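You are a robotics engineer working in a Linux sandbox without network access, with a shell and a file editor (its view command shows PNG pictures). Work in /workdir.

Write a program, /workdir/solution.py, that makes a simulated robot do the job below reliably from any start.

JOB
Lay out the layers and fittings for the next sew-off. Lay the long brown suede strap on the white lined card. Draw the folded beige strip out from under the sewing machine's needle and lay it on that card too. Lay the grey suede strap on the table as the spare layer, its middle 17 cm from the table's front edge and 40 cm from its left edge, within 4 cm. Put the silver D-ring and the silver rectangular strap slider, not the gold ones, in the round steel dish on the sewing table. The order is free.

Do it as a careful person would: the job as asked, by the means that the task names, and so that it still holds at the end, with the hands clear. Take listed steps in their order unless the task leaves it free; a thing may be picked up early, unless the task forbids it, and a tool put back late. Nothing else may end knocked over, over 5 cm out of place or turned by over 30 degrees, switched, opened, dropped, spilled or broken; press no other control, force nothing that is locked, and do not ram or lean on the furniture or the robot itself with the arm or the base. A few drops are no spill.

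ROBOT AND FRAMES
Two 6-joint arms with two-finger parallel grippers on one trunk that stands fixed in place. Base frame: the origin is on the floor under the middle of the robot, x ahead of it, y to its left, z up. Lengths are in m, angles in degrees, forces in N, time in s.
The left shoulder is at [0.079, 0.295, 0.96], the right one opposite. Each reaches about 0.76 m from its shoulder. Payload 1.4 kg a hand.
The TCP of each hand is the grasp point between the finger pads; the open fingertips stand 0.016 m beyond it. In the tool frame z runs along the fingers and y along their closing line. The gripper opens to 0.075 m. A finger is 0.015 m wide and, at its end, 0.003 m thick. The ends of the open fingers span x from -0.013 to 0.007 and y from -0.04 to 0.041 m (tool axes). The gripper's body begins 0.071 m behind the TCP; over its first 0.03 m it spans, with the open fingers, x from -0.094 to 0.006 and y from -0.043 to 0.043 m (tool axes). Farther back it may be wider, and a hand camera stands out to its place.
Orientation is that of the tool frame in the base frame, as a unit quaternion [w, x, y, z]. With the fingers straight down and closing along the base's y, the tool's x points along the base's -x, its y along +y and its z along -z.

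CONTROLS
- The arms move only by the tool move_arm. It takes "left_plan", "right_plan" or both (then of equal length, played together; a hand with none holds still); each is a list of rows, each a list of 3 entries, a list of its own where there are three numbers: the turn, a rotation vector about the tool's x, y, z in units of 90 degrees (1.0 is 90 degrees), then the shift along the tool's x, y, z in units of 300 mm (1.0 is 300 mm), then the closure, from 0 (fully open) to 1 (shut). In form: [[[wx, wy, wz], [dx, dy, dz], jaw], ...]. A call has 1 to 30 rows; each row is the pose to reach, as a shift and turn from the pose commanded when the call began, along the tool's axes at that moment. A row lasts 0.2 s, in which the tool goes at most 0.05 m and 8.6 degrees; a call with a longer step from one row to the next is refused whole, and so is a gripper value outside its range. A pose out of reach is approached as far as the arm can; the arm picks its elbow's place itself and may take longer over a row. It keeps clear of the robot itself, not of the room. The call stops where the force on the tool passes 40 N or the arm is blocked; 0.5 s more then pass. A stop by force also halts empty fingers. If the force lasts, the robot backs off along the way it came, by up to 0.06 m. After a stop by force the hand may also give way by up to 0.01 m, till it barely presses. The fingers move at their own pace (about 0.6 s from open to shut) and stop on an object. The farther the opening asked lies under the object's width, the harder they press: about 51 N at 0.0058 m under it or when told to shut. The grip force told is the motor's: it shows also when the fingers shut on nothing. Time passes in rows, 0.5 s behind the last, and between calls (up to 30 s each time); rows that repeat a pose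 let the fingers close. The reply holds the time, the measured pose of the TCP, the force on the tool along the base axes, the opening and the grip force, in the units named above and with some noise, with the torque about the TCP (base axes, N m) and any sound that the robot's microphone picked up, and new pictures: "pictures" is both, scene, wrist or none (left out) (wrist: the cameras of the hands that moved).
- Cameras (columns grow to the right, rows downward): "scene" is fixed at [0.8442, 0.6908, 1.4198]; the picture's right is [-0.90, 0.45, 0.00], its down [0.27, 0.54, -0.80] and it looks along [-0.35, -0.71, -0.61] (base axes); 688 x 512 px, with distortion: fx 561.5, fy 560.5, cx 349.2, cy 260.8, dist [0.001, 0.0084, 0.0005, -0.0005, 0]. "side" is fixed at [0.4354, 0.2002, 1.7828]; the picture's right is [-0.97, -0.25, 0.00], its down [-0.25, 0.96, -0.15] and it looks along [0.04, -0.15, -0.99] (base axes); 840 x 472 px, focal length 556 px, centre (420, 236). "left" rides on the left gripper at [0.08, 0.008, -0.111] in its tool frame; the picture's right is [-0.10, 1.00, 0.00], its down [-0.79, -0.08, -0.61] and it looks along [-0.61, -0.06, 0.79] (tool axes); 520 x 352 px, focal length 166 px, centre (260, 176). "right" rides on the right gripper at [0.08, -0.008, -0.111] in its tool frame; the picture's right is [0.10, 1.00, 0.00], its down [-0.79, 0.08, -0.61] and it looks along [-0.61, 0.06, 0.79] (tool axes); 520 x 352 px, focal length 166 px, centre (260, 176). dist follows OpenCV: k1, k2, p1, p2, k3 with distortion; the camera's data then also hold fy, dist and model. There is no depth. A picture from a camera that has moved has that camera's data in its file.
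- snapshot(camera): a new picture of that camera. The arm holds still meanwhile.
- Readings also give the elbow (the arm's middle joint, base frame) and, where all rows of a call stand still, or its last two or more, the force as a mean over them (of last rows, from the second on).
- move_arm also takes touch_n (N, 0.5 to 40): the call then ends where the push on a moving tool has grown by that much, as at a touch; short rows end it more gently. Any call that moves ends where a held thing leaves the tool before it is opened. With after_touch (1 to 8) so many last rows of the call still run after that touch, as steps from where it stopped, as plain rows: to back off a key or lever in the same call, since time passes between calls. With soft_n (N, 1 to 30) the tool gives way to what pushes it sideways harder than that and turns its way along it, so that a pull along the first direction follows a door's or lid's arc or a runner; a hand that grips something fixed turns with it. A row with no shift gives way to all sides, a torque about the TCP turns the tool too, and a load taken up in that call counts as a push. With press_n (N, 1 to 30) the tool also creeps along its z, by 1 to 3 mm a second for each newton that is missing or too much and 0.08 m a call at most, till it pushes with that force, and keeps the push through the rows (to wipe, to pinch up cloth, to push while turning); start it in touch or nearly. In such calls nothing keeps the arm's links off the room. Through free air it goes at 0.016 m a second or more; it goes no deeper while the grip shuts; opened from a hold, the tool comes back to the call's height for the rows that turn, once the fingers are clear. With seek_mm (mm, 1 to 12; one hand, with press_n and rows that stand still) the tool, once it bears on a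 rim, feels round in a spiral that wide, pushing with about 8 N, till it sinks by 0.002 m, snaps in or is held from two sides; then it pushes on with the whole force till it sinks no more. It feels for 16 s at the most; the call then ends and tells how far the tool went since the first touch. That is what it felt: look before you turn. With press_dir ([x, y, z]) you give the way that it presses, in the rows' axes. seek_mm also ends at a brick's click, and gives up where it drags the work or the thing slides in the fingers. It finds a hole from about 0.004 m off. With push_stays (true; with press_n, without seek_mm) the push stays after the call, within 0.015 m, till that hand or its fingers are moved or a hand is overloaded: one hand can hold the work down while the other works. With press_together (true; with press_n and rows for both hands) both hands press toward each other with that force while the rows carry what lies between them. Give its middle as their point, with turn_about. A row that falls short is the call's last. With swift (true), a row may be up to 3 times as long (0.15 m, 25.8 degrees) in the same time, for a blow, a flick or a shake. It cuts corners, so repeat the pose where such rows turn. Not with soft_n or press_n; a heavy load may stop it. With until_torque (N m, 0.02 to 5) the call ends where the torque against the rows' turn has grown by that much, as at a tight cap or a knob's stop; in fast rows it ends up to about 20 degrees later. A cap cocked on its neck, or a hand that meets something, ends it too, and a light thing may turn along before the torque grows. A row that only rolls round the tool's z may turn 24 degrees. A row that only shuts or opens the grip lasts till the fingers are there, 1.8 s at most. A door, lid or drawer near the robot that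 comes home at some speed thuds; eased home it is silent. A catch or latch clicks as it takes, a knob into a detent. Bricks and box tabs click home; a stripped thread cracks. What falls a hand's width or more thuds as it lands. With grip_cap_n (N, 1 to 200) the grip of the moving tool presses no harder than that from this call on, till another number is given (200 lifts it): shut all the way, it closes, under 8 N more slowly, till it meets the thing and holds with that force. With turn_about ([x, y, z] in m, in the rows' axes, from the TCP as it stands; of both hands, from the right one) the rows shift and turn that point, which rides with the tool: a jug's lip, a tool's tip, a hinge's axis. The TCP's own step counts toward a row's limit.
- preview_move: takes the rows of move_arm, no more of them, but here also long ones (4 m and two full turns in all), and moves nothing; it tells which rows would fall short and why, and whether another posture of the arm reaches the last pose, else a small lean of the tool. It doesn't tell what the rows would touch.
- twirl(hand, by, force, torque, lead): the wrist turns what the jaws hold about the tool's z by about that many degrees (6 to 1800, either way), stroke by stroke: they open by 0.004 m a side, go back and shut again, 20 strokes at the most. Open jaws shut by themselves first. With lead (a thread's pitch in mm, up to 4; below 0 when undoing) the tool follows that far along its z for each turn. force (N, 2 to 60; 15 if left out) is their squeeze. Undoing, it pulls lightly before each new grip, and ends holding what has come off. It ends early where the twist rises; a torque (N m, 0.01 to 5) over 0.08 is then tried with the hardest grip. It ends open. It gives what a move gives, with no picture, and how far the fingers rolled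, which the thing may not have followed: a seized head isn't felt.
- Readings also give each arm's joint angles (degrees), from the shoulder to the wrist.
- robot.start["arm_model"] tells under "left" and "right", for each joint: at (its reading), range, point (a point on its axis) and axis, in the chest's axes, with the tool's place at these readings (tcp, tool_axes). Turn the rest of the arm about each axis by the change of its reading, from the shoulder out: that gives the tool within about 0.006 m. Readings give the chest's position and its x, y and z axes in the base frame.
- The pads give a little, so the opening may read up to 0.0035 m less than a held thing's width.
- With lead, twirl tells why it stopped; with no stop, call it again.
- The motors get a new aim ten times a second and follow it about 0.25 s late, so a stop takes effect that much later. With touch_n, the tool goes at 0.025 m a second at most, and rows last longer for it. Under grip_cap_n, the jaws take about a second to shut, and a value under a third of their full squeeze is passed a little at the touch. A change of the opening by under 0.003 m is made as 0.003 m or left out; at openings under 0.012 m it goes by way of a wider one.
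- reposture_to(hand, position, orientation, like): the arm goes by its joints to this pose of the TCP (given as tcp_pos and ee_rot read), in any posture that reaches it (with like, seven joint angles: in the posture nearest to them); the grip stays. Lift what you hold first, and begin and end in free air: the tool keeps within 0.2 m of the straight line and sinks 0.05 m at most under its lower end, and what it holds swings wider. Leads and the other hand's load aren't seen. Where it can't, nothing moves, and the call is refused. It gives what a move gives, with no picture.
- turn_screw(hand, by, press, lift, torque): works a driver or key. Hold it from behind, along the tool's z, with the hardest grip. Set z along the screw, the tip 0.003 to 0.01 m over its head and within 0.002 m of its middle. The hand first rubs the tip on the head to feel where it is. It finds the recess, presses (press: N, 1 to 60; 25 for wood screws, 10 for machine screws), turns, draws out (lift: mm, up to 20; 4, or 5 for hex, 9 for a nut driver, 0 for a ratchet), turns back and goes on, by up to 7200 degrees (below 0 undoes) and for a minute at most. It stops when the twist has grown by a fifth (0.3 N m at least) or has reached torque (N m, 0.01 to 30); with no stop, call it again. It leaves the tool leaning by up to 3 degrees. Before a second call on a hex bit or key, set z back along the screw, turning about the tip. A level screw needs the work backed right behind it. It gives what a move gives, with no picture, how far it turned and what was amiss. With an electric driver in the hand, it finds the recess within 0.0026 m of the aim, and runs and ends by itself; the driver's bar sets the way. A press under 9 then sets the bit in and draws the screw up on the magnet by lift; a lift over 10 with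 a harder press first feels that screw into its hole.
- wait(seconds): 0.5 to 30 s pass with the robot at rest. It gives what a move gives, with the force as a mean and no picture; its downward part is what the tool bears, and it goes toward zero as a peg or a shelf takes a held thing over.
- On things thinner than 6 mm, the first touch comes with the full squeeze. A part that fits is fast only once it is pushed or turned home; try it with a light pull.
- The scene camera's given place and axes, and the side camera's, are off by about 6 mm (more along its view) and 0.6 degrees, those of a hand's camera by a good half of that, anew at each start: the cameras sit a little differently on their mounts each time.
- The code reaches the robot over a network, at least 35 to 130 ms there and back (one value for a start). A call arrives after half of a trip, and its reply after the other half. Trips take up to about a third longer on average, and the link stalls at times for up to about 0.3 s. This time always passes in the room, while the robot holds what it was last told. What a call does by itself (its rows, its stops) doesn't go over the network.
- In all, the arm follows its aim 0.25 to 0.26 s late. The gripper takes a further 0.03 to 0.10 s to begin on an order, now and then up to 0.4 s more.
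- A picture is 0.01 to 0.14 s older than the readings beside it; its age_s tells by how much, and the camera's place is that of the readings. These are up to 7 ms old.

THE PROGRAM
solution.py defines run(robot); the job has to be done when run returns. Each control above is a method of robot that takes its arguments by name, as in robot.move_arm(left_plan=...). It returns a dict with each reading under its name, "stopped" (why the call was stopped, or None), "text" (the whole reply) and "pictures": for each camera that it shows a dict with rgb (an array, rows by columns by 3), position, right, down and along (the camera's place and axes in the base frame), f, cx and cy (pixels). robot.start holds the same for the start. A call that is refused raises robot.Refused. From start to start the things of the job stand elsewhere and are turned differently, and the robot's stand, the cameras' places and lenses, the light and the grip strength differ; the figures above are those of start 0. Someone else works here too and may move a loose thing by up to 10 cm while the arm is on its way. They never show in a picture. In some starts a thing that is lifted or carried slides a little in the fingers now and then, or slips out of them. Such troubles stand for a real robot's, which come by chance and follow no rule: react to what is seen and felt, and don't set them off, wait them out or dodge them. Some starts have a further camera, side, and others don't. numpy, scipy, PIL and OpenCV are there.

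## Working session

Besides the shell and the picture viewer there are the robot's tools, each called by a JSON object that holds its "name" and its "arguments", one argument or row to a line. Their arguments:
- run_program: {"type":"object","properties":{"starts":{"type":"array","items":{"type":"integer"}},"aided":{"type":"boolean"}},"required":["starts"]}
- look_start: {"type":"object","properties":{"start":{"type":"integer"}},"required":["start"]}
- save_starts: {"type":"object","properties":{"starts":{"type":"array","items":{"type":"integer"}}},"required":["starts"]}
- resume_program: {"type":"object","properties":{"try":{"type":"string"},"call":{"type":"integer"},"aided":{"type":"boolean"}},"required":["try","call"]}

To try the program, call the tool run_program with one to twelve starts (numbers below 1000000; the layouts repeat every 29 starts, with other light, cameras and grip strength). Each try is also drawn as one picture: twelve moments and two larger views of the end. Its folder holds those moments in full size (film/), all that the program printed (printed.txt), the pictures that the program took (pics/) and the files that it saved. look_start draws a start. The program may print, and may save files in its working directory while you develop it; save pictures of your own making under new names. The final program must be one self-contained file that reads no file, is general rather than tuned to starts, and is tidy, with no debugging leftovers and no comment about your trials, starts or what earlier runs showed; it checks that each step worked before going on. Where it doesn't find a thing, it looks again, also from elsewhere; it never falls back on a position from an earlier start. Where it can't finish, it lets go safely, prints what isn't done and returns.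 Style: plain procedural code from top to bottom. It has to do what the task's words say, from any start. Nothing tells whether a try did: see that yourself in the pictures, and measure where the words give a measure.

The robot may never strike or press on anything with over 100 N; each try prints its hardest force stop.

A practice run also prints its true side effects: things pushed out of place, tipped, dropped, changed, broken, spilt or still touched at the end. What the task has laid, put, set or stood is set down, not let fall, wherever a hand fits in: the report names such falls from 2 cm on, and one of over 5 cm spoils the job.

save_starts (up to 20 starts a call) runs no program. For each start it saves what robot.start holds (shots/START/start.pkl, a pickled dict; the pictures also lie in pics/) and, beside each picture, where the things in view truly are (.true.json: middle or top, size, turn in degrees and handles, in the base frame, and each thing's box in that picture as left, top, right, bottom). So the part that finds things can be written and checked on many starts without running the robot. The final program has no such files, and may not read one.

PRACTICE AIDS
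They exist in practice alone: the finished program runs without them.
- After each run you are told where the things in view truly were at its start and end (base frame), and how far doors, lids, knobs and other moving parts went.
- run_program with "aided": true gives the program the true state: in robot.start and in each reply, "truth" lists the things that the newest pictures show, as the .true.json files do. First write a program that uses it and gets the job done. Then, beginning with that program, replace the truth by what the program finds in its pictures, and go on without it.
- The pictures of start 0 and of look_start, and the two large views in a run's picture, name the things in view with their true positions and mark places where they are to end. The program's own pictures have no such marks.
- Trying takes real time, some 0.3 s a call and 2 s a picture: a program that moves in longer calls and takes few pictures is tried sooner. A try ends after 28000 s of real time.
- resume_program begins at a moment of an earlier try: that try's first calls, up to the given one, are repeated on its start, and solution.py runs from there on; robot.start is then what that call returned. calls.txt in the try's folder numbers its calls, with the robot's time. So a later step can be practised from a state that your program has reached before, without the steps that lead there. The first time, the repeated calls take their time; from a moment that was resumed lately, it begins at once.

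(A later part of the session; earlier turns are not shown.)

```bash
cd /workdir/dev; wc -l p*.py; cat build.sh; cat devwrap.py
```

```text
  185 p1_base.py
  322 p2_see.py
  140 p3_cal.py
  226 p4_move.py
  117 p5_plan.py
  349 p6_job.py
   18 perr.py
   11 pics.py
 1368 total
#!/bin/bash
cd /workdir/dev
cat p1_base.py p2_see.py p3_cal.py p4_move.py p5_plan.py p6_job.py "$@" devwrap.py > ../solution.py
python3 -m py_compile ../solution.py


# ======== development only
import pickle, time, traceback
DEV = {"log": [], "t0": time.time()}
np.set_printoptions(suppress=True, linewidth=200, precision=4)
def say(*a):
    print(len(DEV["log"]), *a, file=open("say.txt", "a"))
class _Spy:
    def __init__(self, robot):
        self._r = robot; self.start = robot.start; self.Refused = robot.Refused
        DEV["log"].append(("start", {}, robot.start, None))
    def __getattr__(self, name):
        def call(**k):
            r = getattr(self._r, name)(**k)
            w = DEV.get("world", {})
            snap = pickle.loads(pickle.dumps({a: b for a, b in w.items() if a not in ("robot", "reading", "pictures")})) if name == "snapshot" or r.get("stopped") else None
            DEV["log"].append((name, k, r, snap))
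            if r.get("stopped") and "as much as was asked" not in r["stopped"]: say("STOP", r["stopped"][:200])
            return r
        return call
_run = run
_print = print
def print(*a, **k):
    _print(*a, **k)
    if "file" not in k: say("PRINT", *a)
def run(robot):
    try:
        _run(_Spy(robot))
    except Exception:
        say(traceback.format_exc()); _print(traceback.format_exc()[-400:])
    finally:
        say("cpu", round(time.process_time()), "real", round(time.time() - DEV["t0"]))
        pickle.dump(DEV["log"], open("log.pkl", "wb"))
```

```bash
cd /workdir/dev; cat p1_base.py p2_see.py
```

```text
"""Lay out the suede layers and the silver fittings on the sewing table.

The hand cameras first survey the table, which also shows how far each hand truly is from its
readings. Each thing is then looked at from close by, pinched, carried low, set down and checked.
Lengths are in m and angles in radians; a "place" is (x, y, yaw) in the base frame.
"""
import cv2
import numpy as np
from scipy.spatial import KDTree
from scipy.spatial.transform import Rotation, Slerp

DEG = np.pi / 180
UP = np.array([0.0, 0.0, 1.0])
HANDS = ("left", "right")

# The table and the things on it. Table axes start at its front left corner, x going back, y left.
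TABLE_Z = 0.76
TABLE_SIZE = (0.85, 1.52)
SPARE_SPOT = (0.17, -0.40)
BED_Z = TABLE_Z + 0.061
DISH_RADIUS, DISH_HEIGHT, DISH_FLOOR = 0.075, 0.042, 0.014
CARD, BROWN, GREY, STRIP = "card", "brown strap", "grey strap", "beige strip"
RING, SLIDER, DISH, TABLE = "D-ring", "strap slider", "dish", "table"
FITTINGS = (RING, SLIDER)
DESTINATION = {RING: DISH, SLIDER: DISH, BROWN: CARD, GREY: TABLE, STRIP: CARD}
COVERS = {CARD: (BROWN, STRIP), BROWN: (STRIP,)}
SIZE = {CARD: (0.127, 0.076), BROWN: (0.150, 0.045), GREY: (0.150, 0.045), STRIP: (0.122, 0.038),
        RING: (0.031, 0.025), SLIDER: (0.036, 0.031), DISH: (0.150, 0.150)}
TOP = {CARD: 0.001, BROWN: 0.002, GREY: 0.002, STRIP: 0.022, RING: 0.002, SLIDER: 0.002, DISH: DISH_HEIGHT, TABLE: 0}

# The sewing machine's bed, head, tension dial and pillar, as boxes (low and high corner) in the axes of
# the strip's near end: x runs along the strip to the needle, z is the height above the floor.
MACHINE = "machine"
MACHINE_BOXES = np.array([[[-0.027, -0.295, 0.76], [0.17, 0.085, BED_Z]], [[0.036, -0.295, 0.875], [0.13, 0.04, 1.15]],
                          [[0.012, -0.055, 0.908], [0.05, -0.021, 0.944]], [[0.002, -0.36, 0.76], [0.13, -0.075, 1.1]]])

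# Brightness, blueness and redness, as logarithms of the ratio to the table top's.
COLOUR = {CARD: (0.10, 0.30, -0.07), BROWN: (-0.78, -0.41, 0.33), GREY: (-0.28, 0.11, -0.02),
          TABLE: (0.7, -0.15, 0.02)}
COLOUR_WEIGHT = np.array([0.6, 2.5, 4.0], np.float32)
SHADOW_PROOF = np.array([[0.35, -0.37, 0], [0, 2.5, 0], [0, 0, 4.0]], np.float32)

LEAST_SCORE = {CARD: 0.3, BROWN: 0.4, GREY: 0.35, STRIP: 0.35, RING: 0.6, SLIDER: 0.6, DISH: 0.55, MACHINE: 0.4}
LEAST_SCORE_IN_DISH = 0.42
SURE_SCORE = 0.6

# Each hand's survey: a spot's distance from the front edge and from the arm's foot toward the other arm,
# the camera's distance from it, and the hand's heading toward the other arm and its tilt, in degrees.
SURVEY = [(0.10, -0.15, 0.34, -20, 0), (0.12, 0.0, 0.23, 50, 0), (0.10, 0.14, 0.22, -45, 0), (0.12, 0.30, 0.32, 20, 0),
          (0.30, 0.22, 0.36, 10, 20)]

# The shelf that carries the arms (middle, half size), and the hand in tool axes.
SHELF = np.array([[0.028, 0.0, 0.83], [0.128, 0.43, 0.032]])
CAMERA = np.array([0.08, 0.0, -0.111])
TIP_CORNERS = np.array([[0.0055, -0.0395, 0.016], [0.0055, 0.0395, 0.016]])
TIP = np.array([0.0, 0.0, 0.016])
WRIST = np.array([-0.044, 0.0, -0.183])
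FULL_GAP = 0.075
FULL_SQUEEZE, LOOP_SQUEEZE = 200, 6  # in N; the strip's fold is held without crushing it, or it may catch on a finger
TILTS = np.arange(-25, 46, 5) * DEG
PARKED = np.radians([-35, 8, 88, 78, 90, 0])
JOINTS = [0, 1, 3, 4, 5, 6]
FINGER_BALLS = np.array([[-0.003, 0.003, 0.008, 0.009], [-0.007, 0.008, -0.012, 0.015], [-0.015, 0.012, -0.035, 0.021],
                         [-0.005, 0.02, -0.057, 0.018], [-0.042, 0.02, -0.058, 0.02], [-0.08, 0.02, -0.058, 0.018]])
HAND_BALLS = np.array([[-0.015, 0.022, -0.083, 0.026], [-0.073, 0.022, -0.083, 0.026], [-0.044, 0.005, -0.125, 0.034],
                       [0.03, 0.005, -0.125, 0.022], [0.092, 0.008, -0.122, 0.026]])


# ---------------------------------------------------------------- geometry

def turn(vector):
    return Rotation.from_rotvec(vector).as_matrix()


def turn_vector(matrix):
    return Rotation.from_matrix(matrix).as_rotvec()


def wrap(angle, period=2 * np.pi):
    return (angle + period / 2) % period - period / 2


def axes_of(place):
    return np.array([[np.cos(place[2]), np.sin(place[2])], [-np.sin(place[2]), np.cos(place[2])]])


def to_local(place, xy):
    return (np.asarray(xy)[..., :2] - place[:2]) @ axes_of(place).T


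def to_base(place, xy):
    return np.asarray(xy) @ axes_of(place) + place[:2]


def at_height(xy, z):
    xy = np.asarray(xy)[..., :2]
    return np.concatenate([xy, np.broadcast_to(z, xy.shape[:-1])[..., None]], -1)


def box_distance(local, half):
    """Signed distance of points from a box that is centred on the origin."""
    over = np.abs(local) - half
    return np.linalg.norm(np.maximum(over, 0), axis=-1) + np.minimum(over.max(-1), 0)


def inside_table(table, xy):
    """How far points lie inside the table's outline."""
    half = np.array(TABLE_SIZE) / 2
    return -box_distance(to_local(table, xy) - half * [1, -1], half)


def footprint_distance(world, name, xy):
    """Signed distance of points from a thing's outline."""
    local = to_local(world[name], xy)
    return np.linalg.norm(local, axis=-1) - DISH_RADIUS if name == DISH else box_distance(local, np.array(SIZE[name]) / 2)


# ---------------------------------------------------------------- the arms' kinematics

def read_arm(start, hand):
    """The arm's model in the base frame, with its errors still unknown."""
    model, chest = start["arm_model"][hand], np.array(start["chest position"])
    axes = np.array(model["axis"])[JOINTS]
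    return {"at": np.radians(model["at"])[JOINTS], "range": np.radians(model["range"])[JOINTS],
            "point": np.array(model["point"])[JOINTS] + chest,
            "axis": axes / np.linalg.norm(axes, axis=1, keepdims=True),
            "tcp": model["tcp"] + chest, "tool": turn(turn_vector(np.transpose(model["tool_axes"]))),
            "joint error": np.zeros(6), "shift": np.zeros(3), "mount error": np.zeros(3)}


def forward(arm, joints, true=True):
    """TCP, tool axes, joint places and joint axes at rows of joint readings: truly, or as read."""
    change = np.atleast_2d(joints) - arm["at"] + true * arm["joint error"]
    rotation = np.tile(np.eye(3), (len(change), 1, 1))
    shift = np.tile(true * arm["shift"], (len(change), 1))
    points, axes = [], []
    for j in range(6):
        points.append(rotation @ arm["point"][j] + shift)
        axes.append(rotation @ arm["axis"][j])
        rotation = rotation @ turn(change[:, j, None] * arm["axis"][j])
        shift = points[-1] - rotation @ arm["point"][j]
    return rotation @ arm["tcp"] + shift, rotation @ arm["tool"], np.stack(points, 1), np.stack(axes, 1)


def inverse(arm, tips, tools, joints=None):
    """Joint readings that truly bring the fingertips to these poses, and whether each is reached.

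    Where a joint comes to its end, the hand's direction gives way before its place does.
    """
    tools = np.reshape(tools, (-1, 3, 3))
    if joints is None:
        wrists = tips + tools @ WRIST - arm["point"][0]
        joints = np.tile(np.radians([0, 40, 75, 45, 90, 0]), (len(tools), 1))
        joints[:, 0] = np.arctan2(wrists[:, 1], wrists[:, 0]) * arm["axis"][0, 2]
    low, high = arm["range"].T + np.radians([[3, 3, 18, 4, 8, 4], [-3, -3, -12, -4, -8, -4]])
    for _ in range(25):
        tcp, tool, points, axes = forward(arm, joints)
        reached = tcp + tool @ TIP
        miss = np.c_[tips - reached, 0.05 * turn_vector(tools @ tool.transpose(0, 2, 1))]
        jacobian = np.concatenate([np.cross(axes, reached[:, None] - points), 0.05 * axes], 2)
        for _ in range(2):
            step = np.linalg.solve(jacobian @ jacobian.transpose(0, 2, 1) + 1e-4 * np.eye(6), jacobian @ miss[..., None])[..., 0]
            jacobian[(joints <= low) & (step < 0) | (joints >= high) & (step > 0)] = 0
        joints = np.clip(joints + step / np.maximum(1, 2 * np.abs(step).max(1, keepdims=True)), low, high)
    return joints, np.linalg.norm(miss, axis=1) < 0.0004


def hand_axes(heading, tilt, lean=0.0):
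    """Tool axes: fingers down and closing across the heading, then tilted ahead and leant sideways."""
    angles = np.stack(np.broadcast_arrays(heading, lean, -np.asarray(tilt)), -1)
    return Rotation.from_euler("ZXY", angles).as_matrix() @ np.diag([-1.0, 1.0, -1.0])


def body_spheres(arm, joints, gap=FULL_GAP, load=()):
    """Centres and radii of balls that cover the load, hand, forearm and upper arm at rows of joint readings."""
    tcp, tool, points, axes = forward(arm, joints)
    half = np.vstack([FINGER_BALLS + [0, gap / 2, 0, 0], HAND_BALLS])
    balls = np.vstack([*load, half, half * [1, -1, 1, 1]])
    hand = tcp[:, None] + balls[:, :3] @ tool.transpose(0, 2, 1)
    wrist = points[:, 4, None] + axes[:, 4, None] * arm["axis"][0, 2] * np.array([[0.03], [-0.02]])
    share = np.linspace(0, 1, 6)[:, None]
    links = [points[:, j, None] * share + points[:, j + 1, None] * (1 - share) for j in (2, 1)]
    return np.concatenate([hand, wrist, *links], 1), np.concatenate([balls[:, 3], [0.04] * 2, [0.045] * 12])


# ---------------------------------------------------------------- pictures

def log_colours(rgb):
    logs = np.log(cv2.GaussianBlur(rgb.astype(np.float32), (0, 0), 0.5) + 4)
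    bright = logs[..., :2].mean(-1)
    return np.stack([bright, logs[..., 2] - bright, logs[..., 0] - logs[..., 1]], -1)


def develop(world, name, shot):
    """A distortion-free picture, with its colours told relative to the table top's."""
    rgb = np.asarray(shot["rgb"])
    if shot.get("dist") is not None:
        lens = np.array([[shot["f"], 0, shot["cx"] - 0.5], [0, shot.get("fy", shot["f"]), shot["cy"] - 0.5], [0, 0, 1]])
        plain = lens.copy()
        plain[1, 1] = shot["f"]
        maps = cv2.initUndistortRectifyMap(lens, np.array(shot["dist"], float), None, plain, rgb.shape[1::-1], cv2.CV_32FC1)
        rgb = cv2.remap(rgb, *maps, cv2.INTER_LINEAR, borderMode=cv2.BORDER_REPLICATE)
    picture = {"name": name, "f": shot["f"], "centre": np.array([shot["cx"], shot["cy"]]) - 0.5,
               "position": np.array(shot["position"]), "colours": log_colours(rgb),
               "axes": np.column_stack([shot["right"], shot["down"], shot["along"]])}
    if name in HANDS:
        tcp, tool = read_pose(world, name)
        picture.update(position=(picture["position"] - tcp) @ tool, axes=tool.T @ picture["axes"], joints=joints_of(world, name))
    picture["free"] = free_pixels(world, picture)
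    sample = cv2.blur(picture["colours"], (4, 4))[::4, ::4].reshape(-1, 3)
    weight = np.exp(3 * np.minimum(sample[:, 0], np.percentile(sample[:, 0], 90)))
    weight *= picture["free"][::4, ::4].ravel()
    if TABLE in world:
        rows, columns = np.mgrid[:rgb.shape[0]:4, :rgb.shape[1]:4]
        spots = on_plane(camera_of(world, picture), np.c_[columns.ravel(), rows.ravel()], TABLE_Z)
        weight *= 0.02 + (inside_table(world[TABLE], spots) > 0.02) * (to_local(world[TABLE], spots)[:, 0] < 0.3)
    counts, blues, reds = np.histogram2d(sample[:, 1], sample[:, 2], (60, 60), ((-1.2, -0.2), (-0.15, 0.45)), weights=weight)
    blue, red = np.unravel_index(cv2.GaussianBlur(counts, (0, 0), 1.5).argmax(), counts.shape)
    near = (np.abs(sample[:, 1] - blues[blue]) < 0.06) & (np.abs(sample[:, 2] - reds[red]) < 0.04)
    picture["colours"] -= np.average(sample, 0, weights=weight * near + 1e-9).astype(np.float32)
    return picture


def joints_of(world, hand):
    return np.radians(world["reading"][hand + "_joint angles"])[JOINTS]


def read_pose(world, hand):
    w, x, y, z = world["reading"][hand + "_ee_rot"]
    return np.array(world["reading"][hand + "_tcp_pos"]), Rotation.from_quat([x, y, z, w]).as_matrix()


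def free_pixels(world, picture):
    """0 where the robot itself stands in the picture, else 1."""
    camera, free = camera_of(world, picture), np.ones(picture["colours"].shape[:2], np.uint8)
    for hand in HANDS:
        (centres,), radii = body_spheres(world["arms"][hand], joints_of(world, hand), world["reading"][hand + "_finger_gap"])
        for (x, y), depth, radius in zip(project(camera, centres), (centres - camera["position"]) @ camera["axes"][:, 2], radii):
            if depth > 1.5 * radius:
                cv2.circle(free, (int(x), int(y)), int(5 + camera["f"] * radius / depth), 0, -1)
    grid = np.stack(np.meshgrid([-1, 1], np.linspace(-1, 1, 15), [-1, 1]), -1).reshape(-1, 3)
    corners = project(camera, SHELF[0] + grid * (SHELF[1] + 0.01))
    corners = corners[corners[:, 0] > -5000].astype(np.int32)
    if len(corners):
        cv2.fillConvexPoly(free, cv2.convexHull(corners), 0)
    return free


def camera_of(world, picture):
    """Where the picture's camera truly stood, as far as its errors are known."""
    if picture["name"] in HANDS:
        arm = world["arms"][picture["name"]]
        (tcp,), (rotation,) = forward(arm, picture["joints"])[:2]
        position = tcp + rotation @ (picture["position"] + arm["mount error"])
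    else:
        error = world["camera errors"][picture["name"]]
        rotation, position = turn(error[:3]), picture["position"] + error[3:]
    return {"position": position, "axes": rotation @ picture["axes"], "f": picture["f"], "centre": picture["centre"]}


def project(camera, points):
    local = (points - camera["position"]) @ camera["axes"]
    ahead = local[..., 2:] > 0.01
    return np.where(ahead, camera["f"] * local[..., :2] / np.where(ahead, local[..., 2:], 1) + camera["centre"], -1e4)


def on_plane(camera, pixels, z):
    rays = at_height((pixels - camera["centre"]) / camera["f"], 1.0) @ camera["axes"].T
    length = (z - camera["position"][2]) / np.minimum(rays[..., 2], -1e-3)
    return camera["position"] + rays * length[..., None]


def sample_at(picture, pixels):
    """The colours at a grid of pixels, and whether each lies in the picture and clear of the robot."""
    pixels = np.clip(pixels, -1e4, 1e4).astype(np.float32)
    colours = cv2.remap(picture["colours"], pixels, None, cv2.INTER_LINEAR, borderMode=cv2.BORDER_REPLICATE)
    return colours, cv2.remap(picture["free"], pixels, None, cv2.INTER_NEAREST) > 0


def top_view(world, picture, frame, low, high, step, z):
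    """The picture laid onto a level plane: columns run along the frame's x, rows along its y."""
    camera = camera_of(world, picture)
    local = np.stack(np.meshgrid(np.arange(low[0], high[0], step), np.arange(low[1], high[1], step)), -1)
    points = at_height(to_base(frame, local), z)
    colours, seen = sample_at(picture, project(camera, points))
    seen &= pixel_size(camera, points) < 0.012
    return {"colours": colours, "shaded": colours, "seen": seen, "points": points, "step": step, "yaw": frame[2], "camera": camera}


def pixel_size(camera, points):
    """The length of level ground that one pixel covers at these points."""
    rays = points - camera["position"]
    depth = np.maximum(rays @ camera["axes"][:, 2], 1e-3)
    return depth / camera["f"] * np.sqrt(np.linalg.norm(rays, axis=-1) / np.abs(rays[..., 2]))


def smooth(image, sigma):
    """A wide Gaussian blur, done at a smaller size."""
    small = cv2.resize(image, None, fx=min(1, 3 / sigma), fy=min(1, 3 / sigma), interpolation=cv2.INTER_AREA)
    return cv2.resize(cv2.GaussianBlur(small, (0, 0), min(sigma, 3)), image.shape[1::-1])


def table_view(world, picture, near, reach, step, z):
    """A top view round a spot, or of the table's front half, with shading and shadows taken out."""
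    table = world[TABLE]
    middle = (0.22, -0.76) if near is None else to_local(table, near)
    half = np.array((0.26, 0.78) if near is None else (reach, reach))
    view = top_view(world, picture, table, middle - half, middle + half, step, z)
    colours, shade = view["colours"], 0
    view["seen"] &= inside_table(table, view["points"]) > -0.8 * (z - TABLE_Z)
    for low, high in (((-0.7, -0.15, -0.04), (0.3, 0.07, 0.05)), ((-0.15, -0.05, -0.025), (0.2, 0.04, 0.025))):
        bare = view["seen"] & ((cv2.blur(colours - shade, (3, 3)) > low) & (cv2.blur(colours - shade, (3, 3)) < high)).all(-1)
        weight = bare.astype(np.float32)
        shade = smooth(colours * weight[..., None], 0.025 / step) / (smooth(weight, 0.025 / step)[..., None] + 0.005)
    view["colours"] = colours - shade
    return view


# ---------------------------------------------------------------- finding things

def is_bare(colours):
    return ((colours > (-0.5, -0.12, -0.06)) & (colours < (0.4, 0.1, 0.06))).all(-1)


def best_fit(view, evidence, shape, reach, period, last=None):
    """Slide and turn a shape over the evidence; gives the best place, or the last if nearly as good, and its score."""
    size = int(reach / view["step"])
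    grid = np.stack(np.meshgrid(*[np.arange(-size, size + 1) * view["step"]] * 2), -1)
    padded = np.pad(evidence.astype(np.float32), size)
    angles, corner = np.arange(0, period, 12 * DEG), np.zeros(2, int)
    for _ in range(2):
        scores = np.array([cv2.matchTemplate(padded, shape(to_local(np.array([0, 0, a]), grid)).astype(np.float32), cv2.TM_CCORR)
                           for a in angles])
        best, *cell = np.unravel_index(scores.argmax(), scores.shape)
        place = np.append(view["points"][tuple(corner + cell)][:2], angles[best] + view["yaw"])
        corner = np.maximum(np.array(cell) - 6, 0)
        padded = padded[corner[0]:cell[0] + 7 + 2 * size, corner[1]:cell[1] + 7 + 2 * size]
        angles = angles[best] + np.arange(-9, 9.1, 1.5) * DEG
    if last is not None and (shape(to_local(last, view["points"])) * evidence).sum() > scores.max() - 0.12:
        place = last
    return place, float(scores.max())


def colour_evidence(view, name):
    """1 where the view has the thing's colour, -1 on bare table, 0 where something else hides both."""
    colours = cv2.GaussianBlur(view["shaded" if name == STRIP else "colours"], (0, 0), 0.002 / view["step"])
    if name == STRIP:
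        pink = colours[..., 2] + 0.3 * colours[..., 1]
        return np.clip(pink / 0.012 - 1.6, -1, 1) * (pink < 0.11) * (colours[..., 0] > -0.9) * (colours[..., 1] < 0.08) * view["seen"]
    colours, wanted = colours @ SHADOW_PROOF, COLOUR[name] @ SHADOW_PROOF
    share = colours @ wanted / (wanted @ wanted)
    apart = np.linalg.norm(colours - np.clip(share, 0, 1.1)[..., None] * wanted, axis=-1)
    return np.clip(4 * share - 2, -1, 1) * (apart < 0.1 + 0.2 * np.linalg.norm(wanted)) * view["seen"]


def find_sheet(world, picture, name, near=None):
    """The card or a layer: a rectangle of its own colour, in part hidden by the layers that may lie on it."""
    view = table_view(world, picture, near, 0.2, 0.003 if near is None else 0.002, TABLE_Z + TOP[name])
    view["seen"] &= ~behind_dish(world, view)
    evidence, half = colour_evidence(view, name), np.array(SIZE[name]) / 2
    if name == STRIP:
        evidence = evidence * ~on_offcuts(world, view)
    own, covered = evidence > 0.5, np.zeros(evidence.shape, bool)
    for cover in COVERS.get(name, ()):
        if near is not None and cover in world:
            covered |= ~own & (colour_evidence(view, cover) > 0) & (footprint_distance(world, cover, view["points"]) < 0.04)

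    def shape(local):
        distance = box_distance(local, half)
        return np.clip(0.5 - distance / view["step"], 0, 1) * view["step"] ** 2 / (4 * half.prod())

    place, score = best_fit(view, np.where(covered, 0.05, evidence), shape, 0.085, np.pi, world.get(name) if name == CARD else None)
    local = to_local(place, view["points"])
    distance = box_distance(local, half)
    inner, lane = distance < 0, own & (box_distance(local, half * [2, 1]) < 0)
    if not (own & inner).any():
        return {"place": place, "score": 0.0}
    if name == STRIP:  # its end curls up, so it looks longer than it is
        place[:2] = to_base(place, (local[lane][:, 0].mean(), 0))
    score = (score + 0.45 * covered[inner].mean()) / max(view["seen"][inner].mean(), 0.6)
    score -= own[(distance > 0.008) & (distance < 0.02)].mean()
    return {"place": place, "score": float(min(score, 0.25 + 5 * own[inner].mean()))}


def behind_dish(world, view):
    """Where the dish stands in a view, or hides what is behind it."""
    if DISH not in world:
        return np.zeros(view["seen"].shape, bool)
    rays = view["camera"]["position"] - view["points"]
    rim = view["points"] + rays * (TABLE_Z + DISH_HEIGHT - view["points"][..., 2:]) / rays[..., 2:]
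    return np.minimum(footprint_distance(world, DISH, rim), footprint_distance(world, DISH, view["points"]) + 0.015) < 0


def find_offcuts(world, pictures):
    """The spots of the table on which other beige suede lies."""
    views = [table_view(world, picture, None, 0, 0.004, TABLE_Z + TOP[BROWN]) for picture in pictures]
    evidence = sum(colour_evidence(view, STRIP) / pixel_size(view["camera"], view["points"]) ** 2 for view in views)
    return views[0]["points"][cv2.medianBlur((evidence > 0).astype(np.uint8), 3) > 0][:, :2]


def on_offcuts(world, view):
    return KDTree(np.vstack([world["offcuts"], (0, 0)])).query(view["points"][..., :2], distance_upper_bound=0.01)[0] < 0.01


def find_strip_end(world, pictures, near=None):
    """The near end of the strip at the height of the machine's bed, which is olive all round it."""
    middle, half = ((0.45, -0.76), (0.3, 0.7)) if near is None else (to_local(world[TABLE], near), 0.13)
    step, suede, around, total = 0.002 if near is None else 0.001, 0, 0, 0.05
    for picture in pictures:
        view = top_view(world, picture, world[TABLE], np.subtract(middle, half), np.add(middle, half), step, BED_Z + 0.009)
        weight = view["seen"] * np.minimum(1, 0.002 / pixel_size(view["camera"], view["points"])) ** 2
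        beige = np.maximum(colour_evidence(view, STRIP), 0) * np.clip(5 * view["colours"][..., 0] + 2.2, 0, 1)
        olive = cv2.blur(view["colours"], (3, 3))[..., 1] < -0.15
        suede, total = suede + weight * beige, total + weight
        around = around + weight * (1 - beige) * np.maximum(olive, 0 if near is None else 0.7)
    x, y = np.meshgrid(*[np.arange(-0.07, 0.0701, step)] * 2)
    lane = np.abs(y) < SIZE[STRIP][1] / 2
    inner, ahead = lane & (x >= 0) & (x < 0.04), lane & (x < -0.01)
    outer = (x > -0.018) & (x < 0.03) & (np.abs(y) < 0.04) & ~inner
    shares = [cv2.filter2D(image / total, -1, mask / mask.sum()) for image, mask in ((suede, inner), (around, outer), (suede, ahead))]
    scores = shares[0] * shares[1] * (1 - shares[2]) ** 2
    cell = np.unravel_index(scores.argmax(), scores.shape)
    return {"place": np.append(view["points"][cell][:2], world[TABLE][2]), "score": scores[cell]}


def find_dish(world, picture, near=None):
    """The dish: a disc of bare steel at the height of its rim."""
    view = table_view(world, picture, near, 0.25, 0.003, TABLE_Z + DISH_HEIGHT)
    bright, blue, red = np.moveaxis(cv2.GaussianBlur(view["colours"], (0, 0), 1.0), -1, 0)
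    steel = (blue > 0.09) & (red < 0.05) & (bright > -1.3)
    bare = (blue < 0.06) & (bright > -0.6)
    evidence = (steel * 1.0 - bare) * view["seen"]

    def shape(local):
        radius = np.linalg.norm(local, axis=-1)
        disc, rim = radius < DISH_RADIUS - 0.002, (radius > DISH_RADIUS + 0.003) & (radius < DISH_RADIUS + 0.02)
        return 0.7 * disc / disc.sum() - 0.3 * rim / rim.sum()

    place, score = best_fit(view, evidence, shape, 0.1, 0.1, world.get(DISH) if near is not None else None)
    return {"place": place, "score": score}


def wire_distance(name, local):
    """Distance from the middle line of a fitting's wire."""
    x, y = local[..., 0], local[..., 1]
    if name == SLIDER:
        frame = np.abs(box_distance(local, np.array([0.0122, 0.0097])) - 0.004)
        return np.minimum(frame, np.hypot(x, np.maximum(np.abs(y) - 0.0137, 0)))
    bow = np.hypot(x, np.maximum(y + 0.003, 0)) - 0.0138
    return np.abs(np.maximum(bow, -0.0107 - y))


def fit_wire(view, evidence, name):
    """The place where a fitting's wire suits a small view best, and the correlation there."""
    blur = float(np.hypot(0.0014, 0.7 * pixel_size(view["camera"], view["points"].mean((0, 1)))))

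    def shape(local):
        wire, disc = np.exp(-0.5 * (wire_distance(name, local) / blur) ** 2), np.linalg.norm(local, axis=-1) < 0.025
        wire = (wire - wire[disc].mean()) * disc
        return wire / np.linalg.norm(wire)

    place, score = best_fit(view, evidence, shape, 0.025, 2 * np.pi if name == RING else np.pi)
    patch = evidence[np.linalg.norm(to_local(place, view["points"]), axis=-1) < 0.025]
    return {"place": place, "score": float(score / (np.linalg.norm(patch - patch.mean()) + 0.3))}


def find_fittings(world, picture, near=None):
    """The best silver D-ring and the best silver slider on the table, by name. Gold is told by being much yellower."""
    view = table_view(world, picture, near, 0.14, 0.001, TABLE_Z + TOP[RING])
    levels = np.clip(view["colours"] * 100 + 160, 0, 255).astype(np.uint8)
    apart = (levels - cv2.medianBlur(levels, 21).astype(np.float32)) / 100
    evidence = np.minimum(np.abs(apart[..., 0]) + 1.5 * np.maximum(apart[..., 1], 0), 0.5) * view["seen"]
    radius = np.hypot(*np.meshgrid(*[np.arange(-28, 29) * 0.001] * 2))
    hoop, around = (radius > 0.009) & (radius < 0.019), (radius > 0.022) & (radius < 0.028)
    promise = cv2.filter2D(evidence, -1, hoop / hoop.sum()) - cv2.filter2D(evidence, -1, around / around.sum())
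    bare = view["seen"] & is_bare(cv2.blur(view["colours"], (5, 5)))
    promise[cv2.filter2D(bare.astype(np.float32), -1, around / around.sum()) < 0.45] = 0
    promise[pixel_size(view["camera"], view["points"]) > 0.0025] = 0
    found = {}
    for _ in range(6):
        row, column = np.unravel_index(promise.argmax(), promise.shape)
        if promise[row, column] < 0.005:
            break
        cv2.circle(promise, (int(column), int(row)), 22, 0, -1)
        window = np.s_[max(row - 32, 0):row + 33, max(column - 32, 0):column + 33]
        fits = {name: fit_wire(dict(view, points=view["points"][window]), evidence[window], name) for name in FITTINGS}
        name = max(fits, key=lambda key: fits[key]["score"])
        wire = wire_distance(name, to_local(fits[name]["place"], view["points"][window])) < 0.003
        say("CAND", name, fits[name], view["colours"][window][wire].mean(0), pixel_size(view["camera"], view["points"][row, column])) if "cands" in world else 0
        bright, blue, _ = view["colours"][window][wire].mean(0)
        if bright > -0.8 and blue > -0.05 and (name not in found or fits[name]["score"] > found[name]["score"]):
            found[name] = fits[name]
    return found


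def find_in_dish(world, picture, name):
    """A fitting on the dish's shiny floor, apart from the other fitting: thin lines, be they bright or dark."""
    view = table_view(world, picture, world[DISH], 0.08, 0.001, TABLE_Z + DISH_FLOOR + TOP[name])
    bright, disc = view["colours"][..., 0].copy(), cv2.getStructuringElement(cv2.MORPH_ELLIPSE, (7, 7))
    lines = cv2.morphologyEx(bright, cv2.MORPH_CLOSE, disc) - cv2.morphologyEx(bright, cv2.MORPH_OPEN, disc)
    floor = view["seen"] & (footprint_distance(world, DISH, view["points"]) < -0.016)
    other = FITTINGS[name == RING]
    if other in world:
        floor &= footprint_distance(world, other, view["points"]) > 0.003
    return fit_wire(view, np.minimum(lines, 0.4) * floor, name)
```

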